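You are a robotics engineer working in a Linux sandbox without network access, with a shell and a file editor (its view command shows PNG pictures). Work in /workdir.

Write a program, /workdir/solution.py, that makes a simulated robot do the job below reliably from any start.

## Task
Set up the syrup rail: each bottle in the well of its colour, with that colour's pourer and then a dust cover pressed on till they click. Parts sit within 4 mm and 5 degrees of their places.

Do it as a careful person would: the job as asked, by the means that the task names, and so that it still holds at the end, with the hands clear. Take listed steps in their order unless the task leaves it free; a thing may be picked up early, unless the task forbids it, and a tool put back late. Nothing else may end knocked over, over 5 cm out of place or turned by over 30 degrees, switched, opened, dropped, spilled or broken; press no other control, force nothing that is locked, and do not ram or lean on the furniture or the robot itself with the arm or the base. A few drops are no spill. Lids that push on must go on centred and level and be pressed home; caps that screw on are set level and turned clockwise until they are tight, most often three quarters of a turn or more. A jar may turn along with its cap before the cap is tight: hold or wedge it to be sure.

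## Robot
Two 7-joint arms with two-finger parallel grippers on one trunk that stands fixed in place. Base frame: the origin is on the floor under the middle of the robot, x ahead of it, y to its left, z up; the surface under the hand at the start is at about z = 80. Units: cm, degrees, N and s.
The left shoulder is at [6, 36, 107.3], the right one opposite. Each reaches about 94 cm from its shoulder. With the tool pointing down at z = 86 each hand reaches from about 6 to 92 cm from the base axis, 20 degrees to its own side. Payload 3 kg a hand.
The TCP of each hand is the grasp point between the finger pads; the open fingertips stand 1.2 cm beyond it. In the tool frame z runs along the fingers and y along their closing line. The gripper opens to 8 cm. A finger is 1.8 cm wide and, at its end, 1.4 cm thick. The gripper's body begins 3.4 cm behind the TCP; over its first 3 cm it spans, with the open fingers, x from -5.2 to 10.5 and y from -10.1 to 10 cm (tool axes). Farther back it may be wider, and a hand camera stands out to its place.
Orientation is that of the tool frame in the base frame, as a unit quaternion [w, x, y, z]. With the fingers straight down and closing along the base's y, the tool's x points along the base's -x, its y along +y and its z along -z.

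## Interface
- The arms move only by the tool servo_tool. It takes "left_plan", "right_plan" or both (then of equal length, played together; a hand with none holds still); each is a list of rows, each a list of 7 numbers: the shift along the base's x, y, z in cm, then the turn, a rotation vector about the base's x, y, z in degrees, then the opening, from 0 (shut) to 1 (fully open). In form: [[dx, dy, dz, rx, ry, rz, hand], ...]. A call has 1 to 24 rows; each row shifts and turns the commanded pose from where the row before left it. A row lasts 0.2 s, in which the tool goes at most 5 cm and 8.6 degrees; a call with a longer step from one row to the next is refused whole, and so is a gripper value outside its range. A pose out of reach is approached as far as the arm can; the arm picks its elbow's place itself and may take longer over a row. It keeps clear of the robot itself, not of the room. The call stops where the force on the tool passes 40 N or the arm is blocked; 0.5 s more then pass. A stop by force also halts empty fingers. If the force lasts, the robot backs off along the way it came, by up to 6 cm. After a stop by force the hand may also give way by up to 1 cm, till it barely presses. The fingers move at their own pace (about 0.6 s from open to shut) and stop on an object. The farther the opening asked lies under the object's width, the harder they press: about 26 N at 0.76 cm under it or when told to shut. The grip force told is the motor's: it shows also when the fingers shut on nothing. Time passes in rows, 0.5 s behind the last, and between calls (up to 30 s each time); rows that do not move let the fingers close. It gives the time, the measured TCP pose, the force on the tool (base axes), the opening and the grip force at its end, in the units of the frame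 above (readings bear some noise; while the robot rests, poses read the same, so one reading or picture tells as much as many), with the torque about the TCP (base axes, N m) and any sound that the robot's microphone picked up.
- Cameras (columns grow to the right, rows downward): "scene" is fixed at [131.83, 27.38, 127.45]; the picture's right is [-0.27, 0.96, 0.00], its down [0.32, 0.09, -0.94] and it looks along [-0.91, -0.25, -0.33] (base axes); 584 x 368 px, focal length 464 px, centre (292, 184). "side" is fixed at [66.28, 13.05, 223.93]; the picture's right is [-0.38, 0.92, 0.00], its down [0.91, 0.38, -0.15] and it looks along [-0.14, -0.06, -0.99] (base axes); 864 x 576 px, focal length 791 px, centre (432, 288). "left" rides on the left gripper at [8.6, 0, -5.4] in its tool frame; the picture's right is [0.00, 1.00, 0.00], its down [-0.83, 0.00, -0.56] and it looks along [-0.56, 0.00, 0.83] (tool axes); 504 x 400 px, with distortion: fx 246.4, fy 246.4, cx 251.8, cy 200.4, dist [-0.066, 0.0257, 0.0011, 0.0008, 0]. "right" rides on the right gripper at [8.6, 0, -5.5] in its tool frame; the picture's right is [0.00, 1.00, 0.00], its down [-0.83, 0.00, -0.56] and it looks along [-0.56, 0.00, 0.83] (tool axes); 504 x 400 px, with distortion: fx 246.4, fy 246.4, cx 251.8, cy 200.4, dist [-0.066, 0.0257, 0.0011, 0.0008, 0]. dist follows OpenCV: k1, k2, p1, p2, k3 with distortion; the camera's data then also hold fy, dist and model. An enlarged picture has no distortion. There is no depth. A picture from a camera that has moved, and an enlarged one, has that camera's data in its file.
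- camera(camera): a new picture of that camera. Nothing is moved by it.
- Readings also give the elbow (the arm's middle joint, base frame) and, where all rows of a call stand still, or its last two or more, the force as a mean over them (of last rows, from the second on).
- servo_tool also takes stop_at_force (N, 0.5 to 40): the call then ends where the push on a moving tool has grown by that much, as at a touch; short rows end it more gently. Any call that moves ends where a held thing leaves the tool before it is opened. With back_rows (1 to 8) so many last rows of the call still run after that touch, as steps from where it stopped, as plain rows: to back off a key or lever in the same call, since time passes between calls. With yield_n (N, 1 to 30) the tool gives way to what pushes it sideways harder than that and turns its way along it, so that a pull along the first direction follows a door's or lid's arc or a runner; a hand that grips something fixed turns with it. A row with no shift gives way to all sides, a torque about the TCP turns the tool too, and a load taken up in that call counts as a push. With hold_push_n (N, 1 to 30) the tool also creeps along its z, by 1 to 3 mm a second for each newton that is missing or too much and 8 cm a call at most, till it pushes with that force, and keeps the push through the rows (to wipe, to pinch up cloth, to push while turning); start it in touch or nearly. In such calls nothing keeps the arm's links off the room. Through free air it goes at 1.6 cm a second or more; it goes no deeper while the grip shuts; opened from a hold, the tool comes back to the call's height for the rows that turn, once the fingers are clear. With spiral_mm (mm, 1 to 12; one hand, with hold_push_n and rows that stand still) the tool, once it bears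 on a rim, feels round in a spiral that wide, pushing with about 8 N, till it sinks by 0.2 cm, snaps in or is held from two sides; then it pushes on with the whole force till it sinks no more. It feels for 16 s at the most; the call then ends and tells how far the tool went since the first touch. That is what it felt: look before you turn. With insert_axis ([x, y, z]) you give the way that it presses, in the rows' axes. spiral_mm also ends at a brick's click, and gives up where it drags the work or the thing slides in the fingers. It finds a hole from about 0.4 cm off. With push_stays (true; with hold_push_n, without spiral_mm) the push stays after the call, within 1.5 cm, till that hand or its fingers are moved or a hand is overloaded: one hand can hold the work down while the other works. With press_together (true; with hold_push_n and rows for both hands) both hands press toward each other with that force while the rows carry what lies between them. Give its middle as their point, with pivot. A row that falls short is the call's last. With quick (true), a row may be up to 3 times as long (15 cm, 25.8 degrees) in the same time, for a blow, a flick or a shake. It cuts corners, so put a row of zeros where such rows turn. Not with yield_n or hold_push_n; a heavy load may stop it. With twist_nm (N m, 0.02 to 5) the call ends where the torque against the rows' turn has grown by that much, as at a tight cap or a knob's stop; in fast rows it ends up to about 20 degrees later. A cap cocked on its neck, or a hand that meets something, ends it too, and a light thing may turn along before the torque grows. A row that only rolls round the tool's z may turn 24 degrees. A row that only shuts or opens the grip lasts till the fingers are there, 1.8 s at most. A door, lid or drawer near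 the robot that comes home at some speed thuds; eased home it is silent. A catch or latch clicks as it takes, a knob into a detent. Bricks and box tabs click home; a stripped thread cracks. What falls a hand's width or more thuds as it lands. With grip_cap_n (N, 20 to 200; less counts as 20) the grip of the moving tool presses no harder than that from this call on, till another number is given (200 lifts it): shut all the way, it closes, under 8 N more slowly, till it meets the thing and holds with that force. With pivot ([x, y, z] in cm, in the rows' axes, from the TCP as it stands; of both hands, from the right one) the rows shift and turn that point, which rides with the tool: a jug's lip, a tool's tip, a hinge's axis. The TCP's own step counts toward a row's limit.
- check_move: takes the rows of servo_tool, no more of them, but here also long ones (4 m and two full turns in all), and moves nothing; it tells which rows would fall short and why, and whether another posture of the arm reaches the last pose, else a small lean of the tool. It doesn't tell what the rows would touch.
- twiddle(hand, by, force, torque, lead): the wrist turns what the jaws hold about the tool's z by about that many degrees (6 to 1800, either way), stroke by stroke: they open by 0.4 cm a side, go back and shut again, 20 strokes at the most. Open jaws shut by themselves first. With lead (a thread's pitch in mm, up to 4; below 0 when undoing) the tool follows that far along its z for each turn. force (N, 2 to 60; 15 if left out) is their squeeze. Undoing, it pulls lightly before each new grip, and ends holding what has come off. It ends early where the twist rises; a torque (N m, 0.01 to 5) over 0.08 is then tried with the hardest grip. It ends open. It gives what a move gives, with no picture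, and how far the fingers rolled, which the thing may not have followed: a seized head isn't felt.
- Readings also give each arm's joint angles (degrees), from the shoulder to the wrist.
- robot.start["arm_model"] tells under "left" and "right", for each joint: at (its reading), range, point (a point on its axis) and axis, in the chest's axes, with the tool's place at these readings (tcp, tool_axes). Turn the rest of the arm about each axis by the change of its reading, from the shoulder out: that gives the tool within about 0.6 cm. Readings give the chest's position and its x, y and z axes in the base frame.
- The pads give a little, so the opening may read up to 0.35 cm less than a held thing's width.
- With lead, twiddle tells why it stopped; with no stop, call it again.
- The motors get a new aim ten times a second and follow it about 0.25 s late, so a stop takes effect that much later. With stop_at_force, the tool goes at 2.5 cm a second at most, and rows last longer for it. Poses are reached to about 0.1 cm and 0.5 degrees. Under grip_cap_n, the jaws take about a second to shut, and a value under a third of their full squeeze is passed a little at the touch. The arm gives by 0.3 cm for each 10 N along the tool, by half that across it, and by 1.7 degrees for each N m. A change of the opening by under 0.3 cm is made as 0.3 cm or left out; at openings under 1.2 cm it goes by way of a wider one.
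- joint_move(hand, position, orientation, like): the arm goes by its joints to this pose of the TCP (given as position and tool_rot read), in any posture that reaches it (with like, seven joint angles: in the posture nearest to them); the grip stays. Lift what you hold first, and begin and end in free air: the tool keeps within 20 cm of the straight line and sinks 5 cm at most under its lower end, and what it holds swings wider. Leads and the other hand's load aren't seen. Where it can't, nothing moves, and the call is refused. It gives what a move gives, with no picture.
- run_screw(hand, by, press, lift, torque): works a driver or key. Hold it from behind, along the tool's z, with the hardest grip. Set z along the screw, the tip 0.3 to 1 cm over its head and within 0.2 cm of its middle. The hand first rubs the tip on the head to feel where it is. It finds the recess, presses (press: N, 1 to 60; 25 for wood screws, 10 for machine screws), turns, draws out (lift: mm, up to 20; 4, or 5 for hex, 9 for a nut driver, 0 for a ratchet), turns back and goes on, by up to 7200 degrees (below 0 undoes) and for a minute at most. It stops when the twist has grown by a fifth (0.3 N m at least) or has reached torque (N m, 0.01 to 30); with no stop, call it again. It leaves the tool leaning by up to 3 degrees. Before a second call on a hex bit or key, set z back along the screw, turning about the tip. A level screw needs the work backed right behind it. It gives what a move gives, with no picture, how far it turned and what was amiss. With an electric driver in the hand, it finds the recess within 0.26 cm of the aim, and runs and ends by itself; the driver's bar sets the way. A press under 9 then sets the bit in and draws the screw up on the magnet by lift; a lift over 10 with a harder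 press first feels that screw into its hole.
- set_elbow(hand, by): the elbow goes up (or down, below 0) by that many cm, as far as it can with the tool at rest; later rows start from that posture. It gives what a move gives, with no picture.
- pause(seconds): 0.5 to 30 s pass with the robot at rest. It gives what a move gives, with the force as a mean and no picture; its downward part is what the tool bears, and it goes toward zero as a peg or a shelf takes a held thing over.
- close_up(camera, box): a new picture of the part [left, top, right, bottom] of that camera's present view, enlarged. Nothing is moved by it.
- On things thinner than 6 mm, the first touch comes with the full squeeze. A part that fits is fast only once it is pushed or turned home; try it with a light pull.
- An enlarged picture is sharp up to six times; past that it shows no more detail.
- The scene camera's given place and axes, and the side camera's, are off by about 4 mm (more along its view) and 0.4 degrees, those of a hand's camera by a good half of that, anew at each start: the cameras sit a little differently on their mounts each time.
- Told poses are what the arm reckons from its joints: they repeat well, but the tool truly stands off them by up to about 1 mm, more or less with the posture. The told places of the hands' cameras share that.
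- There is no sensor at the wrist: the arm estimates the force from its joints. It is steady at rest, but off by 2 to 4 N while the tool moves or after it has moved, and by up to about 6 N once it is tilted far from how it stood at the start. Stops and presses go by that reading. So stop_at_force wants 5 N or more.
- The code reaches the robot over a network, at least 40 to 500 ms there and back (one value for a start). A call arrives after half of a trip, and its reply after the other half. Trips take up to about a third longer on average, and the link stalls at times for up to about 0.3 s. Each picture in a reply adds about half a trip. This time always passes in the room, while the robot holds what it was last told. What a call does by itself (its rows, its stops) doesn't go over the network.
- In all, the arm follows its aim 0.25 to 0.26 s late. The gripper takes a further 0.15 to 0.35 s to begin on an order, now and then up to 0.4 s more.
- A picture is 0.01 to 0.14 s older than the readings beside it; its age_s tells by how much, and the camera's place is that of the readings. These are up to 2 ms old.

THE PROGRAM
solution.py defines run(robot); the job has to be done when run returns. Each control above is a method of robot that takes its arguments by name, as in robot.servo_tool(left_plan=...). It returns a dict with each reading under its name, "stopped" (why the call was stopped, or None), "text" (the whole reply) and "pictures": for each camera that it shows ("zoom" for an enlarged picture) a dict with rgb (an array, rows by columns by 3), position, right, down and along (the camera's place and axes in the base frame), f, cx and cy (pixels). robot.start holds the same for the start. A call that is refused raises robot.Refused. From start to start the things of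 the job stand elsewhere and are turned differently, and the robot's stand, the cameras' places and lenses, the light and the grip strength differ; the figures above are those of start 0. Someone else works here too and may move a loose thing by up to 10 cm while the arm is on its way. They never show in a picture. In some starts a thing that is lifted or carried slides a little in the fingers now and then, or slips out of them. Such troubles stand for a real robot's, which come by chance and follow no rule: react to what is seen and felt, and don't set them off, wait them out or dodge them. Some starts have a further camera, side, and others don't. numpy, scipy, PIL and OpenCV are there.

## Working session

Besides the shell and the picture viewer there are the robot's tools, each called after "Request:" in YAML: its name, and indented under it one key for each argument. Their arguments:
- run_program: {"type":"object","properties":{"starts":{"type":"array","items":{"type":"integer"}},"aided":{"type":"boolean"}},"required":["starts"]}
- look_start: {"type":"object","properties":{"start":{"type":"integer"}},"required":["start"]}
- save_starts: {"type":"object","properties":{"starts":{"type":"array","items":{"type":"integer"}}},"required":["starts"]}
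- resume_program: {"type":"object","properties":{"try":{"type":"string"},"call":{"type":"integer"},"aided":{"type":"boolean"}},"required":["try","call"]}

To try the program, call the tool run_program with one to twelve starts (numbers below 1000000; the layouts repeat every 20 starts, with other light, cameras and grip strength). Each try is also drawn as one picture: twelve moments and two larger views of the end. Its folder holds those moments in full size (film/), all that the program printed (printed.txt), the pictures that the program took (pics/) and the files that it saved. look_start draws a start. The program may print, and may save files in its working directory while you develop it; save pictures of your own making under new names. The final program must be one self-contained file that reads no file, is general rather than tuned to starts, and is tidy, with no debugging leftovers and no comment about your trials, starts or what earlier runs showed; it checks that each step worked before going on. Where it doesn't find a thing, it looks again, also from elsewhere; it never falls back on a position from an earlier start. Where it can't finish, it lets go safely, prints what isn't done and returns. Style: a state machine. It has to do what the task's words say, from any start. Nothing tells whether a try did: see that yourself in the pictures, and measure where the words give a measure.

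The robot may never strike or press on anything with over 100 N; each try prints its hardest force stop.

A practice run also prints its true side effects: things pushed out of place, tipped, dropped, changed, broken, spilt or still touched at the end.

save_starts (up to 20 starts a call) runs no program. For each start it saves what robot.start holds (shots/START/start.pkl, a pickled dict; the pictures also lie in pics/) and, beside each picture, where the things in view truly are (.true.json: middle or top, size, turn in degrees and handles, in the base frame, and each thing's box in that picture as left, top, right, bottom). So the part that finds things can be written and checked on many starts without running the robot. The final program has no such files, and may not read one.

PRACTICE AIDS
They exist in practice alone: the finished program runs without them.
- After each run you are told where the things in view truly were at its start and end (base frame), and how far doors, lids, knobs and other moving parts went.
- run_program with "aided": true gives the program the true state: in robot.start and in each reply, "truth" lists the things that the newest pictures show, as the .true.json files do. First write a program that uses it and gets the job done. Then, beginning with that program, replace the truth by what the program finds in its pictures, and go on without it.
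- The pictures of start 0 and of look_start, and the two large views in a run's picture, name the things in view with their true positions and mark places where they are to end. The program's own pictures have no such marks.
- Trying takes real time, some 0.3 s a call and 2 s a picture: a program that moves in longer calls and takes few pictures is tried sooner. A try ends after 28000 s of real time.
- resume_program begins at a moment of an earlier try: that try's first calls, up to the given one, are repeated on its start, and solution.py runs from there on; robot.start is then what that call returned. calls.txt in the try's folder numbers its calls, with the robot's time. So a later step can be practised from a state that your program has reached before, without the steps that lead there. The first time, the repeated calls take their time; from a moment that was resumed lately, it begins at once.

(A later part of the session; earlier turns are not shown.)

```bash
cd /workdir && cat mk.sh && ./mk.sh && wc solution.py && cat solution.py | head -400
```

```text
#!/bin/bash
# mk.sh [dev] [extra.py]
cd /workdir; if [ "$1" = dev ]; then cat src/*.py dev_wrap.py $2 > solution.py; else cat src/*.py > solution.py; fi; python -c "import solution" && wc -l solution.py
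1463 solution.py
 1463  8612 72901 solution.py
"""Sets up the syrup rail: bottles into their wells, then pourers, then dust covers.

Units are cm, degrees and N in the robot's base frame.  A hand pose is the vector
(x, y, z, yaw, lean_x, lean_y): the fingers point down with the camera towards the
azimuth `yaw`, and are then leaned by the given angles towards +x and +y.
"""
import itertools
from collections import Counter
from contextlib import suppress
from dataclasses import dataclass, field, replace
from enum import Enum

import cv2
import numpy as np
from scipy import ndimage, optimize, sparse
from scipy.spatial import KDTree
from scipy.spatial.distance import cdist, pdist
from scipy.spatial.transform import Rotation

UP = np.array([0.0, 0.0, 1.0])
TABLE = 80.0
SAFE = TABLE + 16                   # a hand at this height passes over the glasses and the like
BOARD = 0.9                         # the thickness of the boards that parts are laid out on


class Trouble(Exception):
    """A step did not go as planned."""


class Dropped(Trouble):
    """The held part left the fingers."""


class FellShort(Trouble):
    """A pose was out of the arm's reach."""


# ---------------------------------------------------------------- geometry

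def unit(v):
    v = np.asarray(v, float)
    return v / np.maximum(np.linalg.norm(v, axis=-1, keepdims=True), 1e-9)


def heading(degrees):
    a = np.radians(degrees)
    return np.stack([np.cos(a), np.sin(a), np.zeros_like(a)], -1)


def azimuth(v):
    v = np.asarray(v, float)
    return np.degrees(np.arctan2(v[..., 1], v[..., 0]))


def wrap(degrees):
    return (degrees + 180.0) % 360.0 - 180.0


def apart(a, b):
    """Distance between points as seen from above."""
    return np.linalg.norm(np.asarray(a)[..., :2] - np.asarray(b)[..., :2], axis=-1)


def at_height(point, z):
    return np.array([point[0], point[1], z], float)


def arccos(cosines):
    return np.arccos(np.clip(cosines, -1, 1))


def excess(values, limit):
    return np.maximum(values - limit, 0)


def combinations(*choices):
    """One flat array for each list of choices, which together run through all their combinations."""
    return [grid.ravel() for grid in np.meshgrid(*choices, indexing="ij")]


def grid_round(centre, reach, step=0.6):
    """Points at height 0 that fill a circle."""
    offsets = np.mgrid[-reach:reach:step, -reach:reach:step, 0:1].reshape(3, -1).T
    return at_height(centre, 0) + offsets[np.linalg.norm(offsets, axis=1) <= reach]


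def leaning(lean):
    return Rotation.from_rotvec(np.stack([lean[..., 1], -lean[..., 0], 0 * lean[..., 0]], -1), degrees=True)


def attitude(pose):
    """The tool's rotation in a hand pose (or in an array of them)."""
    yaw = Rotation.from_rotvec(pose[..., 3:4] * UP, degrees=True)
    return leaning(pose[..., 4:6]) * yaw * Rotation.from_rotvec([np.pi, 0, 0])


def pose_of(position, rotation):
    fingers = rotation.apply(UP)
    lean = unit(fingers[:2]) * np.degrees(arccos(-fingers[2]))
    return np.array([*position, azimuth((leaning(lean).inv() * rotation).apply([1, 0, 0])), *lean])


def pitched(tool_point, points, yaws, pitches):
    """Hand poses that bring a point of the tool's frame to `points`, with the fingers leaning to the camera's side."""
    poses = np.zeros((len(yaws), 6))
    poses[:, 3], poses[:, 4:] = yaws, np.reshape(pitches, (-1, 1)) * heading(yaws)[:, :2]
    poses[:, :3] = points - attitude(poses).apply(tool_point)
    return poses


def shifted(pose, shift):
    return pose + np.array([*shift, 0, 0, 0])


def no_lower(pose, z):
    return shifted(pose, excess(z, pose[2]) * UP)


# ---------------------------------------------------------------- the things

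COLOURS = ("red", "yellow", "green", "purple")
WELL_PITCH = 8.0
PAD = np.array([0.0, 0.0, 0.25])    # the middle of the finger pads in the tool's frame
TIP = np.array([0.0, 0.0, 1.2])


@dataclass(frozen=True)
class Piece:
    """A convex stretch of a round thing: (radius, height) corners, its paint and its say in a fit."""
    corners: tuple
    paint: str                      # {} stands for the thing's colour, "glass" for any change of colour
    weight: float = 1.0
    ends: tuple = (True, True)      # whether its lower and its upper end face show in that paint


def ring(radius, height, paint, weight=1.0):
    return Piece(((radius, height - 0.05), (radius, height)), paint, weight)


@dataclass(frozen=True)
class Kind:
    """The shape of a round thing, with heights taken from its foot, and how it is handled."""
    name: str
    height: float
    radius: float
    paint: str                      # what catches the eye first
    pieces: tuple                   # its outline; the first piece is what it is known by
    top: tuple                      # its outline from straight above
    balls: tuple                    # (height, radius) of balls that fill it
    stands: tuple                   # the heights over the table at which its foot may be found
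    seat: float = 0.0               # the height of its foot, when home, over the floor of the well
    entry: float = 0.0              # how far it goes in or on
    play: float = 0.0               # how far off the middle it still finds its way in
    grip: tuple = ()                # the height at which it is taken, and the width there
    lying_grip: tuple = ()          # the same for when it lies on its side
    opening: float = 0.0            # how much wider than that the fingers open
    most_pitch: float = 0.0         # how far the hand may lean as it takes the upright thing
    least_score: float = 0.42       # how well it has to fit from near by
    clicks: bool = True

    @property
    def mark(self):
        """The height of the middle of its first piece."""
        return (self.pieces[0].corners[0][1] + self.pieces[0].corners[-1][1]) / 2


CUP = Piece(((2.97, 0), (2.97, 3.8)), "{}")
COLLAR = Piece(((1.35, 2.2), (1.35, 3.5)), "{}")
SHELL = Piece(((1.71, 0), (1.71, 7.3), (1.5, 7.85), (1.0, 8.1)), "pale")

WELL = Kind("well", 3.8, 2.97, "{}", pieces=(CUP,), top=(CUP,), balls=((1.2, 3.6),), stands=(0.8,))
BOTTLE = Kind("bottle", 17.5, 2.5, "{}",
              pieces=(Piece(((2.5, 5.2), (2.5, 10.3)), "{} label", 1.0, (False, False)),
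                      Piece(((2.47, 0.1), (2.47, 11.4), (2.2, 12.5), (1.26, 14.3)), "glass"),
                      Piece(((1.26, 14.3), (1.26, 17.5)), "glass", 0.3)),
              top=(ring(2.45, 11.4, "glass"), ring(0.93, 17.5, "glass", 0.5), ring(0.84, 16.5, "glass", 0.5)),
              balls=((2.5, 2.6), (5, 2.6), (7.5, 2.6), (10, 2.6), (12, 2.3), (14.5, 1.4), (16, 1.65)),
              stands=(0.0, BOARD), seat=0.0, entry=3.8, play=0.5,
              grip=(14.55, 3.05), lying_grip=(8.0, 5.0), opening=2.4, most_pitch=20, clicks=False)
POURER = Kind("pourer", 7.9, 1.35, "{}",
              pieces=(COLLAR, Piece(((0.85, 0), (1.0, 2.2)), "black", 0.5, (True, False)),
                      Piece(((0.41, 3.5), (0.41, 5.6)), "glass", 0.3, (False, False))),
              top=(COLLAR,), balls=((1, 1.05), (2.6, 1.45), (4.5, 0.5), (5.5, 0.6), (6.8, 1.25)),
              stands=(0.0, 1.3), seat=15.3, entry=2.2, play=0.28,
              grip=(4.95, 0.8), lying_grip=(4.8, 0.8), opening=2.4, most_pitch=40)
COVER = Kind("cover", 8.1, 1.7, "pale", pieces=(SHELL,),
             top=(SHELL,), balls=((1.5, 1.8), (3.2, 1.8), (4.9, 1.8), (6.4, 1.8)),
             stands=(0.0, BOARD), seat=15.9, entry=2.9, play=0.28,
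             grip=(5.6, 3.4), lying_grip=(5.6, 3.4), opening=1.3, most_pitch=40, least_score=0.55)
STACK = (WELL, BOTTLE, POURER, COVER)


@dataclass(eq=False)
class Thing:
    """A well or a part in a pose."""
    kind: Kind
    colour: str
    foot: np.ndarray                # the middle of its lower end
    axis: np.ndarray = field(default_factory=UP.copy)
    score: float = 0.0              # how well it fits the pictures
    bend: float = None              # the azimuth towards which a pourer's spout is bent
    upside_down: bool = False       # a standing cover that was felt to be closed below

    def __str__(self):
        return " ".join(filter(None, (self.colour, self.kind.name)))

    def at(self, height):
        return self.foot + height * self.axis

    @property
    def mark(self):
        return self.at(self.kind.mark)

    @property
    def upright(self):
        return self.axis[2] > 0.9

    @property
    def grip(self):
        return self.kind.grip if self.upright else self.kind.lying_grip

    @property
    def balls(self):
        return np.array([[*self.at(height), radius] for height, radius in self.kind.balls])

    @property
    def summit(self):
        return np.max(self.balls @ [0, 0, 1, 1])

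    def moved(self, shift):
        return replace(self, foot=self.foot + shift)

    def overlaps(self, balls):
        mine = self.balls
        return np.any(cdist(mine[:, :3], balls[:, :3]) < 0.7 * (mine[:, 3:] + balls[:, 3]))


def balls_of(things):
    return np.concatenate([np.zeros((0, 4))] + [thing.balls for thing in things])


def hand_boxes(gap):
    """The hand as boxes in the tool's frame, rows of (low corner, high corner); the first four are the fingers."""
    y = gap / 2
    return np.array([
        [[-0.9, y, -0.7], [0.9, y + 1.4, 1.2]], [[-0.9, -y - 1.4, -0.7], [0.9, -y, 1.2]],
        [[-1.1, y + 0.4, -3.45], [1.1, y + 2.7, -0.7]], [[-1.1, -y - 2.7, -3.45], [1.1, -y - 0.4, -0.7]],
        [[-2.1, -10.1, -5.0], [2.1, 10.1, -3.45]], [[-3.2, -10.3, -10.5], [3.2, 10.3, -5.0]],
        [[-5.2, -1.5, -8.2], [-2.1, 1.5, -4.5]], [[2.1, -1.6, -8.2], [10.6, 1.6, -4.6]],
        [[-5.2, -5.2, -27.0], [5.2, 5.2, -10.5]]])


def corners_of(boxes):
    picks = np.array(list(itertools.product((0, 1), repeat=3)))
    return boxes[:, picks, np.arange(3)]


def box_clearance(poses, boxes, balls):
    """For each hand pose, the least distance between boxes that ride on the tool and balls."""
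    local = (balls[:, :3] - poses[:, None, :3]) @ attitude(poses).as_matrix()
    least = np.full(len(poses), 99.0)
    for low, high in boxes:
        outside = np.linalg.norm(local - np.clip(local, low, high), axis=-1)
        least = np.minimum(least, np.min(outside - balls[:, 3], 1, initial=99.0))
    return least


# ---------------------------------------------------------------- seeing

def ramp(values, zero, one):
    return np.clip((values - zero) / (one - zero), 0, 1)


def paints_of(rgb):
    """Maps of how much each pixel looks like each paint, from 0 to 1."""
    rgb = cv2.GaussianBlur(rgb.astype(np.float32), (0, 0), 0.6)
    log = np.log(rgb + 4)
    u, v, light = log[..., 0] - log[..., 1], log[..., 2] - log[..., 1], rgb.max(-1)
    tint, lit = np.hypot(u, v), ramp(light, 35, 70)
    paints = {
        "red": ramp(u, 0.3, 0.55) * ramp(v, -0.35, -0.15) * ramp(u - v, 0.15, 0.4) * lit,
        "yellow": ramp(v + 0.5 * u, -0.3, -0.55) * ramp(u, -0.25, -0.08) * ramp(u, 0.6, 0.4) * lit,
        "green": ramp(v, -0.1, -0.28) * ramp(u, -0.1, -0.35) * lit,
        "purple": ramp(v, 0.16, 0.38) * ramp(u, -0.05, 0.12) * ramp(v - u, -0.2, 0) * lit,
        "pale": 4 * ramp(tint, 0.7, 0) * ramp(light, 20, 110),
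        "black": ramp(light, 110, 70) * ramp(u, -0.35, -0.12),
        "cloth": ramp(u, -0.15, -0.25) * ramp(v, -0.25, -0.15) * ramp(light, 25, 40) * ramp(light, 170, 140),
        "glass": log + 2 * (log - log.mean(-1, keepdims=True))}
    for colour in COLOURS:
        paints[colour + " label"] = np.maximum(paints[colour], ramp(tint, 0.38, 0.06) * ramp(light, 110, 150))
    return paints


class View:
    """A picture together with the camera that took it."""

    def __init__(self, picture, mount=np.zeros(6), fingers=()):
        self.picture = picture
        self.focal = np.array([picture["f"], picture.get("fy", picture["f"])])
        self.centre = np.array([picture["cx"], picture["cy"]]) - 0.5
        self.dist = np.array(picture.get("dist", np.zeros(5)), float)
        self.remount(mount)
        self.paints, self.blurred = paints_of(picture["rgb"]), {}
        self.paints["seen"] = np.ones(picture["rgb"].shape[:2], np.float32)
        for corners in fingers:
            self.blank("seen", corners)

    def blank(self, paint, corners):
        """Wipes a paint off all that lies between the corners."""
        cv2.fillConvexPoly(self.paints[paint], cv2.convexHull(self.project(corners).astype(np.int32)), 0)

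    def hide(self, balls):
        """Leaves what the balls cover out of account."""
        for (column, row), radius in zip(self.project(balls[:, :3]), 1.15 * balls[:, 3] * self.scale(balls[:, :3])):
            cv2.circle(self.paints["seen"], (int(column), int(row)), int(radius) + 1, 0, -1)

    def remount(self, mount):
        """Corrects the camera's told place by a shift and a turn in its own axes."""
        axes = np.array([self.picture[key] for key in ("right", "down", "along")], float)
        self.eye = self.picture["position"] + mount[:3] @ axes
        self.axes = Rotation.from_rotvec(mount[3:], degrees=True).as_matrix() @ axes

    def project(self, points):
        local = (points - self.eye) @ self.axes.T
        flat = local[..., :2] / np.maximum(local[..., 2:], 0.5)
        if self.dist.any():
            k1, k2, p1, p2, k3 = self.dist
            r2 = np.minimum(np.sum(flat * flat, -1, keepdims=True), 3.0)
            flat = flat * (1 + r2 * (k1 + r2 * (k2 + r2 * k3)) + 2 * flat @ [[p2], [p1]]) + r2 * [p2, p1]
        return flat * self.focal + self.centre

    def scale(self, points):
        """Pixels to the cm at each point."""
        return self.focal[0] / np.maximum((points - self.eye) @ self.axes[2], 5.0)

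    def shows(self, point):
        """Whether a point is in the picture or close beside it."""
        return np.all(abs(self.project(point) - self.centre) < 1.15 * self.centre)

    def sample(self, paint, pixels, blur=0.0):
        key = paint, round(blur if blur < 4 else 1.4 ** round(np.log(blur) / np.log(1.4)))
        if key not in self.blurred:
            self.blurred[key] = cv2.GaussianBlur(self.paints[paint], (0, 0), key[1]) if key[1] else self.paints[paint]
        flat = pixels.reshape(-1, 2).astype(np.float32)
        padded = np.resize(flat, (len(flat) // 1024 + 1, 1024, 2))
        values = cv2.remap(self.blurred[key], padded, None, cv2.INTER_LINEAR, borderValue=0)
        return values.reshape(-1, *values.shape[2:])[:len(flat)].reshape(pixels.shape[:-1] + values.shape[2:])


def outline(piece, feet, axes, eye, steps):
    """The outline of a piece in many poses as seen from `eye`: closed lines of points, and which of them count."""
    corners = np.array(piece.corners, float)
    rise = np.sum((eye - feet) * axes, -1, keepdims=True)
    across = eye - feet - rise * axes
    facing = unit(across + 1e-6)
    slopes = np.diff(corners[:, 0]) / np.diff(corners[:, 1])
    distance = np.linalg.norm(across, axis=-1, keepdims=True) + 1e-6
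    grazing = arccos((corners[:-1, 0] + slopes * (rise - corners[:-1, 1])) / distance)
    lower = np.pi * (rise < corners[0, 1]) * piece.ends[0]
    upper = np.pi * (rise > corners[-1, 1]) * piece.ends[1]
    angles = np.repeat(np.concatenate([lower, grazing, upper], -1), 2, -1)[:, 1:-1]
    knots = np.arange(angles.shape[1])
    blend = np.maximum(0, 1 - abs(np.linspace(0, knots[-1], steps * knots[-1] + 1)[:, None] - knots))
    angles, shape = angles @ blend.T, blend @ np.repeat(corners, 2, 0)
    angles, shape = np.concatenate([angles, -angles[:, ::-1]], -1), np.concatenate([shape, shape[::-1]])
    rim = np.cos(angles)[..., None] * facing[:, None] + np.sin(angles)[..., None] * np.cross(axes, facing)[:, None]
    points = feet[:, None] + shape[:, 1:] * axes[:, None] + shape[:, :1] * rim
    return points, abs(np.sin(angles[:, 1:-1])) > 1e-4


def match(kind, colour, feet, axes, views, slack, steps=12):
    """How well each pose's outline lies on edges in the views, within `slack` cm: from about 0 to 1."""
    total, weights = np.zeros(len(feet)), np.zeros(len(feet))
    for view, piece in itertools.product(views, kind.pieces):
        points, counts = outline(piece, feet, axes, view.eye, steps)
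        pixels = view.project(points)
        edges, pixels = (pixels[:, 2:] - pixels[:, :-2]) / 2, pixels[:, 1:-1]
        scale = view.scale(feet + axes * piece.corners[-1][1])[:, None]
        reach = np.maximum(slack * scale, 1.0)
        inward = reach[..., None] * unit(edges[..., ::-1] * [1, -1])
        inside, outside = (view.sample(piece.paint.format(colour), pixels + sign * inward, np.median(reach) / 2)
                           for sign in (1, -1))
        if piece.paint == "glass":
            contrast = np.tanh(np.linalg.norm(inside - outside, axis=-1) / 1.2)
        else:
            contrast = np.tanh(1.6 * (inside - outside))
        seen = np.minimum(view.sample("seen", pixels + inward), view.sample("seen", pixels - inward))
        lengths = piece.weight * counts * np.linalg.norm(edges, axis=-1)
        lengths /= np.maximum(lengths.sum(1, keepdims=True) / piece.weight, 2 * piece.corners[0][0] * scale)
        total += np.sum(lengths * seen * contrast, 1)
        weights += np.sum(lengths * (0.9 * seen + 0.1), 1)
    return total / np.maximum(weights, 1e-6)


def climb(score, spread, slacks, count):
    """Searches round zero, ever more finely, for the parameters with the best `score(parameters, slack)`."""
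    random = np.random.default_rng(0)
    best, spread = np.zeros(len(spread)), np.array(spread, float)
    for slack in slacks:
        tries = best + spread * random.standard_normal((count, len(spread)))
```

```bash
cd /workdir && sed -n 400,800p solution.py
```

```text
        tries = best + spread * random.standard_normal((count, len(spread)))
        tries[0] = best
        good = tries[np.argsort(-score(tries, slack))[:count // 7]]
        best, spread = good.mean(0), 0.35 * spread + 0.65 * np.sqrt(good.var(0) + (good.mean(0) - best) ** 2)
    return best, score(best[None], slacks[-1])[0]


def refine(thing, views, spread=(0.5, 0.5, 0), turn=(0, 0, 0), slack=0.1, detail=12, frame=np.eye(3), pivot=None):
    """The pose near the thing's that fits the views best.

    `spread` (cm) and `turn` (degrees) say how far to seek along and about the axes of `frame`;
    turns are about the height `pivot`."""
    pivot = pivot or thing.kind.mark

    def poses(steps):
        axes = Rotation.from_rotvec(steps[:, 3:] @ frame, degrees=True).apply(thing.axis)
        return thing.at(pivot) + steps[:, :3] @ frame - pivot * axes, axes

    def score(steps, now):
        return match(thing.kind, thing.colour, *poses(steps), views, now, detail)

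    freedom = np.count_nonzero([*spread, *turn])
    slacks = np.r_[np.geomspace(max(0.7 * max(spread), slack), slack, 2 + 2 * freedom), [slack] * (1 + freedom)]
    best, value = climb(score, [*spread, *turn], slacks, 14 * (1 + freedom))
    feet, axes = poses(best[None])
    return replace(thing, foot=feet[0], axis=axes[0], score=value)


def share(paint, points, radius, views):
    """How much of the paint shows round each point, on average over the views that see it."""
    total, count = 0.0, 0.01
    for view in views:
        pixels = view.project(points)
        seen = view.sample("seen", pixels)
        total = total + seen * view.sample(paint, pixels, 0.7 * radius * np.median(view.scale(points)))
        count = count + seen
    return total / count


def search(kind, colour, views, places, lying=False, most=6):
    """The poses, at or near the places, in which the views may show such a thing, the likeliest first."""
    rise, paint = kind.radius if lying else kind.mark, kind.paint.format(colour)
    marks = np.concatenate([places + (TABLE + stand + rise) * UP for stand in kind.stands])
    if lying or kind is not BOTTLE:     # an upright bottle shows too little of its colour from above
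        blobs = share(paint, marks, kind.radius, views) - share(paint, marks, 3 * kind.radius, views)
        marks = marks[np.argsort(-blobs)[:min(np.count_nonzero(blobs > 0.02), int(2000 / kind.radius))]]
    if not len(marks):
        return []
    ways = heading(np.arange(0.0, 360, 20)) if lying else [UP]
    axes, marks = np.repeat(ways, len(marks), 0), np.tile(marks, (len(ways), 1))
    feet, slack = marks - kind.mark * axes, 0.35 * kind.radius
    scores = np.concatenate([match(kind, colour, feet[i:i + 1000], axes[i:i + 1000], views, slack, 3)
                             for i in range(0, len(feet), 1000)])
    found, least = [], max(0.05, 0.3 * scores.max())
    while len(found) < most and scores.max() > least:
        best = np.argmax(scores)
        scores[(apart(marks, marks[best]) < (1.5 + lying) * kind.radius) & (axes @ axes[best] > 0)] = 0
        guess = Thing(kind, colour, feet[best], axes[best])
        showing = [view for view in views if view.shows(guess.mark)]
        found.append(refine(guess, showing, (slack, slack, 0), (0, 0, 10 * lying), 0.25, 5))
    for view in views:
        view.blurred.clear()
    return sorted(found, key=lambda thing: -thing.score)


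def merit(thing, views):
    """A found thing's score, less for what fits by chance more easily: lying poses, and outlines on the dark cloth."""
    cloth = share("cloth", at_height(thing.mark, TABLE)[None], 3 * thing.kind.radius, views)[0]
    return thing.score * (1 if thing.upright else 0.75) * (1 - 0.35 * cloth * (thing.kind is COVER))


def right_way_round(cover, views):
    """A lying cover or the same turned end for end, whichever fits better; only the rounded top tells them apart."""
    ways = cover, replace(cover, foot=cover.at(COVER.height), axis=-cover.axis)
    ways = [refine(way, views, (0.2, 0.2, 0.2), (2, 2, 2), 0.08) for way in ways]
    ways = [refine(way, views, (0.05, 0.05, 0.05), (0.5, 0.5, 0.5), 0.04) for way in ways]
    return replace(max(ways, key=lambda way: way.score), score=cover.score)


def rail_corners(wells):
    """The corners of the plate that carries the wells, with a little to spare."""
    feet = np.array([well.foot for well in wells])
    along = unit(feet[np.argmax(apart(feet, feet[0]))] - feet[0])
    ends, sides, levels = combinations((-17.2, 17.2), (-5.4, 5.4), (-0.8, 0))
    return feet.mean(0) + np.outer(ends, along) + np.outer(sides, np.cross(UP, along)) + np.outer(levels, UP)


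def rack_under(things):
    """Balls that fill the rack, if the pourers stand in it."""
    feet = np.array([thing.foot for thing in things if thing.kind is POURER and thing.upright])
    if len(feet) < len(COLOURS) or pdist(feet).max() > 20:
        return np.zeros((0, 4))
    first, last = feet[list(np.unravel_index(np.argmax(cdist(feet, feet)), (len(feet), len(feet))))]
    line = first + np.outer(np.linspace(-0.1, 1.1, 12), last - first)
    return np.array([[*at_height(point, TABLE + 1.3), 2.2] for point in line])


def from_above(thing, view, reach):
    """The upright thing as a view from above shows it, within `reach` of where it is thought to be."""
    seen = replace(thing, kind=replace(thing.kind, pieces=thing.kind.top))
    feet = grid_round(thing.foot, reach, 0.2) + thing.foot[2] * UP
    seen.foot = feet[np.argmax(match(seen.kind, seen.colour, feet, np.tile(UP, (len(feet), 1)), [view], 0.2, 8))]
    return replace(refine(seen, [view], (0.15, 0.15, 0.3), slack=0.05), kind=thing.kind)


def bend_of(pourer, view):
    """The azimuth of a pourer's bent spout, which hides part of its collar from above."""
    ways = heading(np.arange(0.0, 360, 10))
    return azimuth(-view.sample(pourer.colour, view.project(pourer.at(3.5) + 0.95 * ways), 1) @ ways)


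def label_colour(bottle, views):
    """The colour that shows most on a bottle's label."""
    turns, heights = combinations(np.arange(0.0, 360, 15), (5.6, 7.0, 8.5, 9.9))
    normals = Rotation.align_vectors(bottle.axis, UP)[0].apply(heading(turns))
    points = bottle.foot + heights[:, None] * bottle.axis + BOTTLE.radius * normals
    votes = Counter()
    for view, colour in itertools.product(views, COLOURS):
        facing = excess(np.sum(unit(view.eye - points) * normals, 1), 0.1)
        votes[colour] += facing @ view.sample(colour, view.project(points))
    return max(votes, key=votes.get)


def find_wells(views, places):
    """The four wells: the likeliest choice of one of each colour that stands in an even row, or none."""
    best = []
    for wells in itertools.product(*(search(WELL, colour, views, places) for colour in COLOURS)):
        feet = np.array([well.foot for well in wells])
        even = np.allclose(np.sort(pdist(feet)), WELL_PITCH * np.array([1, 1, 1, 2, 2, 3]), atol=1.5)
        if even and sum(well.score for well in wells) > sum(well.score for well in best):
            best = list(wells)
    return best


def calibrate(views, wells):
    """The error of a hand camera's mount, from its views of the wells from many sides.  Corrects views and wells."""
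    mount = np.zeros(6)
    for spread in (0.4, 0.1):
        sightings = []
        for view, (index, well) in itertools.product(views, enumerate(wells)):
            rim = well.at(WELL.height) + WELL.radius * heading(np.arange(0.0, 360, 45))
            if view.sample("seen", view.project(rim)).min() > 0.99:
                fit = refine(well, [view], (spread, spread, 0), slack=0.06)
                if fit.score > 0.35:
                    sightings.append((view, index, view.project(fit.mark), view.scale(fit.foot)))
        if len(sightings) < 2 * len(views):
            raise Trouble("too few clear views of the wells")

        def misfits(values):
            for view in views:
                view.remount(values[:6])
            marks = [at_height(place, wells[0].mark[2]) for place in values[6:].reshape(-1, 2)]
            errors = [(view.project(marks[index]) - pixel) / scale / 0.05 for view, index, pixel, scale in sightings]
            return np.concatenate([*errors, values[:6] / 0.25])

        values = np.concatenate([mount, *(well.foot[:2] for well in wells)])
        values = optimize.least_squares(misfits, values, loss="soft_l1").x
        misfits(values)
        mount = values[:6]
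        for well, place in zip(wells, values[6:].reshape(-1, 2)):
            well.foot[:2] = place
    return mount


# ---------------------------------------------------------------- the table

class Ground:
    """A map of how far each spot of the table is from the edge of the bare cloth."""

    STEP = 1.5

    def __init__(self, views):
        grid = np.mgrid[20:100:self.STEP, -80:80:self.STEP, TABLE:TABLE + 1]
        self.shape, self.spots = grid.shape[1:3], grid.reshape(3, -1).T
        self.cloth = ndimage.binary_opening(self.see_cloth(views, 0))
        self.room = self.STEP * ndimage.distance_transform_edt(self.cloth).ravel()
        self.links = KDTree(self.spots).query_pairs(2.3 * self.STEP, output_type="ndarray").T

    def see_cloth(self, views, height):
        """Whether the cloth is seen through the points at a height over the spots, in two views if possible."""
        pixels = [view.project(self.spots + height * UP) for view in views]
        votes = sum(view.sample("cloth", at, 2) > 0.7 for view, at in zip(views, pixels))
        seen = sum(view.sample("seen", at) > 0.5 for view, at in zip(views, pixels))
        return (votes > (seen > 3)).reshape(self.shape)

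    def clutter(self, views, known):
        """Balls that fill whatever stands on the cloth or behind it, away from the known things."""
        solid = ~self.cloth & np.logical_or.accumulate(self.cloth) & ndimage.binary_dilation(self.cloth, iterations=2)
        solid &= (self.distance_to(known) > 6).reshape(self.shape)
        points = np.zeros((0, 3))
        for height in np.arange(1.5, 15, 3):
            solid &= ~self.see_cloth(views, height)
            points = np.r_[points, self.spots[solid.ravel()] + height * UP]
        points = points[np.unique(points // 3, axis=0, return_index=True)[1]]
        return np.column_stack([points, np.full(len(points), 1.8)])

    def distance_to(self, balls):
        return np.min(cdist(self.spots[:, :2], balls[:, :2]) - balls[:, 3], 1, initial=99.0)

    def room_at(self, point):
        return self.room[np.argmin(apart(self.spots, point))]

    def free_spots(self, near, balls, most=10):
        """Spots with bare cloth all round them, near a point but not far out, and well apart."""
        room, spots = np.minimum(self.room, self.distance_to(balls)), []
        cost = apart(self.spots, near) + 1.5 * excess(self.spots[:, 0], 56) + 6 * excess(9, room) + 999 * (room < 3.5)
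        while len(spots) < most and cost.min() < 999:
            spots.append(self.spots[np.argmin(cost)])
            cost[apart(self.spots, spots[-1]) < 5] = 999
        return np.array(spots).reshape(-1, 3)

    def route(self, start, goal, tall, radius, shoulder):
        """Points every few cm from start to goal: round the `tall` balls, within easy reach, and over bare cloth."""
        reach = apart(self.spots, shoulder)
        toll = (1 + 6 * np.exp(-(self.room / 4) ** 2) + 10 * excess(radius + 3.5, self.distance_to(tall))
                + excess(reach, 68) ** 2 + excess(38, reach))
        rows, columns = self.links
        costs = apart(self.spots[rows], self.spots[columns]) * (toll[rows] + toll[columns])
        first, last = (np.argmin(apart(self.spots, end)) for end in (start, goal))
        graph = sparse.csr_matrix((costs, (rows, columns)), (len(toll), len(toll)))
        onward = sparse.csgraph.dijkstra(graph, directed=False, indices=last, return_predecessors=True)[1]
        line, here = [start[:2]], first
        while here != last and onward[here] != last:
            here = onward[here]
            line.append(self.spots[here, :2])
        line = np.array(line + [goal[:2]])
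        line[1:-1] = (line[:-2] + 2 * line[1:-1] + line[2:]) / 4
        along = np.r_[0, np.cumsum(apart(line[1:], line[:-1]))]
        steps = np.linspace(0, along[-1], int(along[-1] / 3.5) + 2)
        return np.column_stack([np.interp(steps, along, line[:, 0]), np.interp(steps, along, line[:, 1]), 0 * steps])


# ---------------------------------------------------------------- the arms

YAWS = np.arange(-340.0, 341, 10)
NEVER = 1000.0                      # the cost of a pose that won't do


class Arm:
    """One arm with its camera: its readings, a model of its posture, and its moves."""

    UPPER, FORE, FORE_BEND, WRIST_BACK, WRIST_ASIDE = 32.66, 39.28, np.radians(12.1), 20.7, 8.8
    FOREARM = ((0, 0, 7.0), (0, 7.5, 5.2), (9, 6.5, 5.0), (19, 2, 6.5))  # balls: back from the wrist, inward, radius

    def __init__(self, robot, name):
        self.robot, self.name = robot, name
        self.side = 1 if name == "left" else -1
        start = robot.start
        self.shoulder = np.array(start["chest position"]) + start["arm_model"][name]["point"][0]
        self.roll_range = start["arm_model"][name]["range"][6]
        self.home = np.array([*(self.shoulder + [26, 18 * self.side, 11]), 90 * self.side, 0, 0])
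        self.read(start)
        self.opening = min(self.gap, 8.0)
        self.goal = self.pose       # where the last move was to end
        self.mishaps = []           # such poses, of moves that ended in trouble
        self.clicked = False
        self.load = None            # the held part, in the tool's frame
        self.mount = np.zeros(6)    # the error of the camera's told place
        picture = start["pictures"][name]
        self.eye = self.rotation.inv().apply(picture["position"] - self.pose[:3])
        self.camera_pitch = np.degrees(np.arccos(self.rotation.apply(UP) @ picture["along"]))

    def read(self, reply):
        w, x, y, z = reply[self.name + "_tool_rot"]
        self.rotation = Rotation.from_quat([x, y, z, w])
        self.gap = reply[self.name + "_finger_gap"]
        self.elbow = np.array(reply[self.name + "_elbow"])
        self.pose = pose_of(reply[self.name + "_position"], self.rotation)
        self.joints = np.array(reply[self.name + "_joint angles"])
        self.pose[3] += 360 * self.side * round((self.joints[6] - self.posture(self.pose[None])[-1][0]) / 360)

    def take(self, part):
        """Notes how a part sits in the hand; the fingers have centred it between them."""
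        foot, axis = self.rotation.inv().apply([part.foot - self.pose[:3], part.axis]) * [1, 0, 1]
        self.load = replace(part, foot=foot, axis=unit(axis))

    @property
    def load_pitch(self):
        """The hand's pitch at which the held part is upright."""
        return np.degrees(np.arctan2(self.load.axis[0], -self.load.axis[2]))

    def holding(self, feet, yaws):
        """Hand poses that stand the held part upright at `feet`."""
        return pitched(self.load.foot, feet, yaws, self.load_pitch)

    def held(self, pose=None):
        """The held part as it stands now, or in another hand pose."""
        pose = self.pose if pose is None else pose
        foot, axis = attitude(pose).apply([self.load.foot, self.load.axis])
        return replace(self.load, foot=pose[:3] + foot, axis=axis)

    # ---- what poses cost

    def posture(self, poses):
        """Wrist, elbow, stretch and the three wrist angles for an array of poses, with the elbow up."""
        fingers = attitude(poses).apply(UP)
        flange = poses[:, :3] - self.WRIST_BACK * fingers - self.shoulder
        forearm = unit(unit(flange * [1, 1, 0]) - 0.3 * UP)
        for _ in range(8):
            aside = unit(forearm - fingers * np.sum(forearm * fingers, 1, keepdims=True))
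            wrist = flange - self.WRIST_ASIDE * aside
            stretch = np.linalg.norm(wrist, axis=1)
            corner = arccos((self.FORE ** 2 + stretch ** 2 - self.UPPER ** 2) / (2 * self.FORE * stretch))
            slope = (np.arcsin(wrist[:, 2] / stretch) - corner)[:, None]
            outward = unit(wrist * [1, 1, 0])
            forearm = outward * np.cos(slope - self.FORE_BEND) + UP * np.sin(slope - self.FORE_BEND)
        elbow = wrist - self.FORE * (outward * np.cos(slope) + UP * np.sin(slope))
        twist = np.degrees(arccos(np.sum(unit(np.cross(forearm, fingers)) * np.cross(UP, outward), 1)))
        bend = np.degrees(arccos(np.sum(forearm * fingers, 1)))
        neutral = azimuth(outward) + wrap(azimuth(leaning(poses[:, 4:]).inv().apply(aside)) - azimuth(outward))
        roll = self.side * (poses[:, 3] - neutral) - 180
        return wrist + self.shoulder, elbow + self.shoulder, stretch, twist, bend, roll

    def strain(self, poses):
        """How awkward each pose is for the arm, the more so where there has been trouble."""
        _, _, stretch, twist, bend, roll = self.posture(poses)
        spare = np.minimum(roll - self.roll_range[0], self.roll_range[1] - roll)
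        room = apart(poses[:, :3] - self.WRIST_BACK * attitude(poses).apply(UP), self.shoulder * [1, -1, 1])
        cost = ((excess(stretch, 63) / 3) ** 2 + (excess(32, stretch) / 4) ** 2 + (excess(28, bend) / 8) ** 2
                + (twist / 60) ** 2 + (excess(40, spare) / 20) ** 2 + (excess(29, room) / 3) ** 2)
        mishaps = sum((apart(poses, pose) < 5) & (abs(poses[:, 3] - pose[3]) < 25) for pose in self.mishaps)
        beyond = (stretch > 70.5) | (spare < 12) | (twist > 125) | (bend > 150) | (room < 21)
        return cost + 10.0 ** mishaps - 1 + NEVER * beyond

    def clearance(self, poses, balls, gap=None):
        """The least distance of hand, forearm and load from the balls and from the table, in each pose.

        With a `gap`, the hand counts as empty and open that wide."""
        boxes, turns = hand_boxes(gap if gap is not None else max(self.opening, self.gap)), attitude(poses).as_matrix()
        balls = balls[np.all((balls[:, :3] > poses[:, :3].min(0) - 45) & (balls[:, :3] < poses[:, :3].max(0) + 45), 1)]
        least = box_clearance(poses, boxes, balls)
        least = np.minimum(least, poses[:, 2] - TABLE + np.min(turns[:, 2] @ corners_of(boxes[4:]).reshape(-1, 3).T, 1))
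        wrist, elbow = self.posture(poses)[:2]
        backward = unit(elbow - wrist)
        inward = self.side * unit(np.cross(backward, turns[:, :, 2]))
        riders = [(wrist + back * backward + aside * inward, radius) for back, aside, radius in self.FOREARM]
        if self.load and gap is None:
            riders += [(poses[:, :3] + turns @ ball[:3], ball[3]) for ball in self.load.balls]
        for centres, radius in riders:
            others = np.min(cdist(centres, balls[:, :3]) - balls[:, 3], 1, initial=99.0)
            least = np.minimum(least, np.minimum(others, centres[:, 2] - TABLE - BOARD) - radius)
        return least

    def viewpoint(self, point, distance, slants, balls, pitches=np.arange(0.0, 46, 5), aims=(-26, -4), shun=()):
        """The easiest pose for a look at a point, along a line that slants from the upright by one of `slants`.

        `aims` says how far below the middle of the picture the point may be; yaws near those in `shun` are avoided."""
        choices = np.array(combinations(YAWS, pitches, slants, (0, 2, 4, 7, 11)))
        aim = choices[1] + choices[2] - self.camera_pitch
        yaws, pitches, slants, farther = choices[:, (aim >= aims[0]) & (aim <= aims[1])]
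        sight = np.cos(np.radians(slants))[:, None] * UP + np.sin(np.radians(slants))[:, None] * heading(yaws)
        poses = pitched(self.eye, point + (distance + farther)[:, None] * sight, yaws, pitches)
        offsets = balls[:, :3] - point
        along = sight @ offsets.T
        beside = np.sqrt(excess(np.sum(offsets ** 2, 1), along ** 2)) - balls[:, 3]
        hidden = np.any((along > 3) & (beside < 2) & (np.hypot(*offsets[:, :2].T) > 2), 1)
        cost = (self.strain(poses) + NEVER * (poses[:, 2] < SAFE) + 5 * hidden + farther / 5
                + ((pitches + slants - self.camera_pitch - np.mean(aims)) / 20) ** 2
                + abs(yaws - self.pose[3]) / 150 + apart(poses, self.pose) / 50)
        cost += sum(10 * (abs(wrap(yaws - yaw)) < 50) for yaw in shun)
        possible = cost < NEVER
        if possible.any():
            cost[possible] += crowding(self.clearance(poses[possible], balls) - 1)
        if cost.min() >= NEVER:
            raise Trouble("the %s camera cannot get a view" % self.name)
        return poses[np.argmin(cost)]

    # ---- moving

    def rows(self, pose, goal, speed):
        count = int(max(1, np.ceil(np.linalg.norm(goal[:3] - pose[:3]) / (0.2 * speed)),
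                        np.ceil((abs(goal[3] - pose[3]) + np.linalg.norm(goal[4:] - pose[4:])) / 8)))
        poses = np.linspace(pose, goal, count + 1)
        turns = attitude(poses)
        turns = (turns[1:] * turns[:-1].inv()).as_rotvec(degrees=True)
        return np.column_stack([np.diff(poses[:, :3], axis=0), turns, np.full(count, self.opening / 8)]).tolist()

    def move(self, *goals, speed=20.0, force=None, rest=0):
        """Goes through the poses at `speed` (cm/s).  Returns whether a touch of `force` ended the move."""
        rows, poses = [], [self.pose, *goals]
        self.goal = poses[-1]
        for pose, goal in zip(poses, goals):
            rows += self.rows(pose, goal, speed)
        rows += [[0, 0, 0, 0, 0, 0, self.opening / 8]] * rest
        for first in range(0, len(rows), 24):
            if self.servo(rows[first:first + 24], **({"stop_at_force": force} if force else {})):
                if force:
                    return True
                raise Trouble("the %s hand met something" % self.name)
        return False

    def servo(self, rows, **options):
        return self.heed(self.robot.servo_tool(**{self.name + "_plan": rows}, **options))

    def heed(self, reply):
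        """Takes in the reply to a move.  Returns whether the move was stopped."""
        self.read(reply)
        self.clicked |= any(word in str(reply.get("heard")) for word in ("snap", "click"))
        if self.load and (self.gap < 0.4 or "left the tool" in (reply["stopped"] or "")):
            part, self.load = self.load, None
            raise Dropped("the %s slipped out of the %s hand" % (part, self.name))
```

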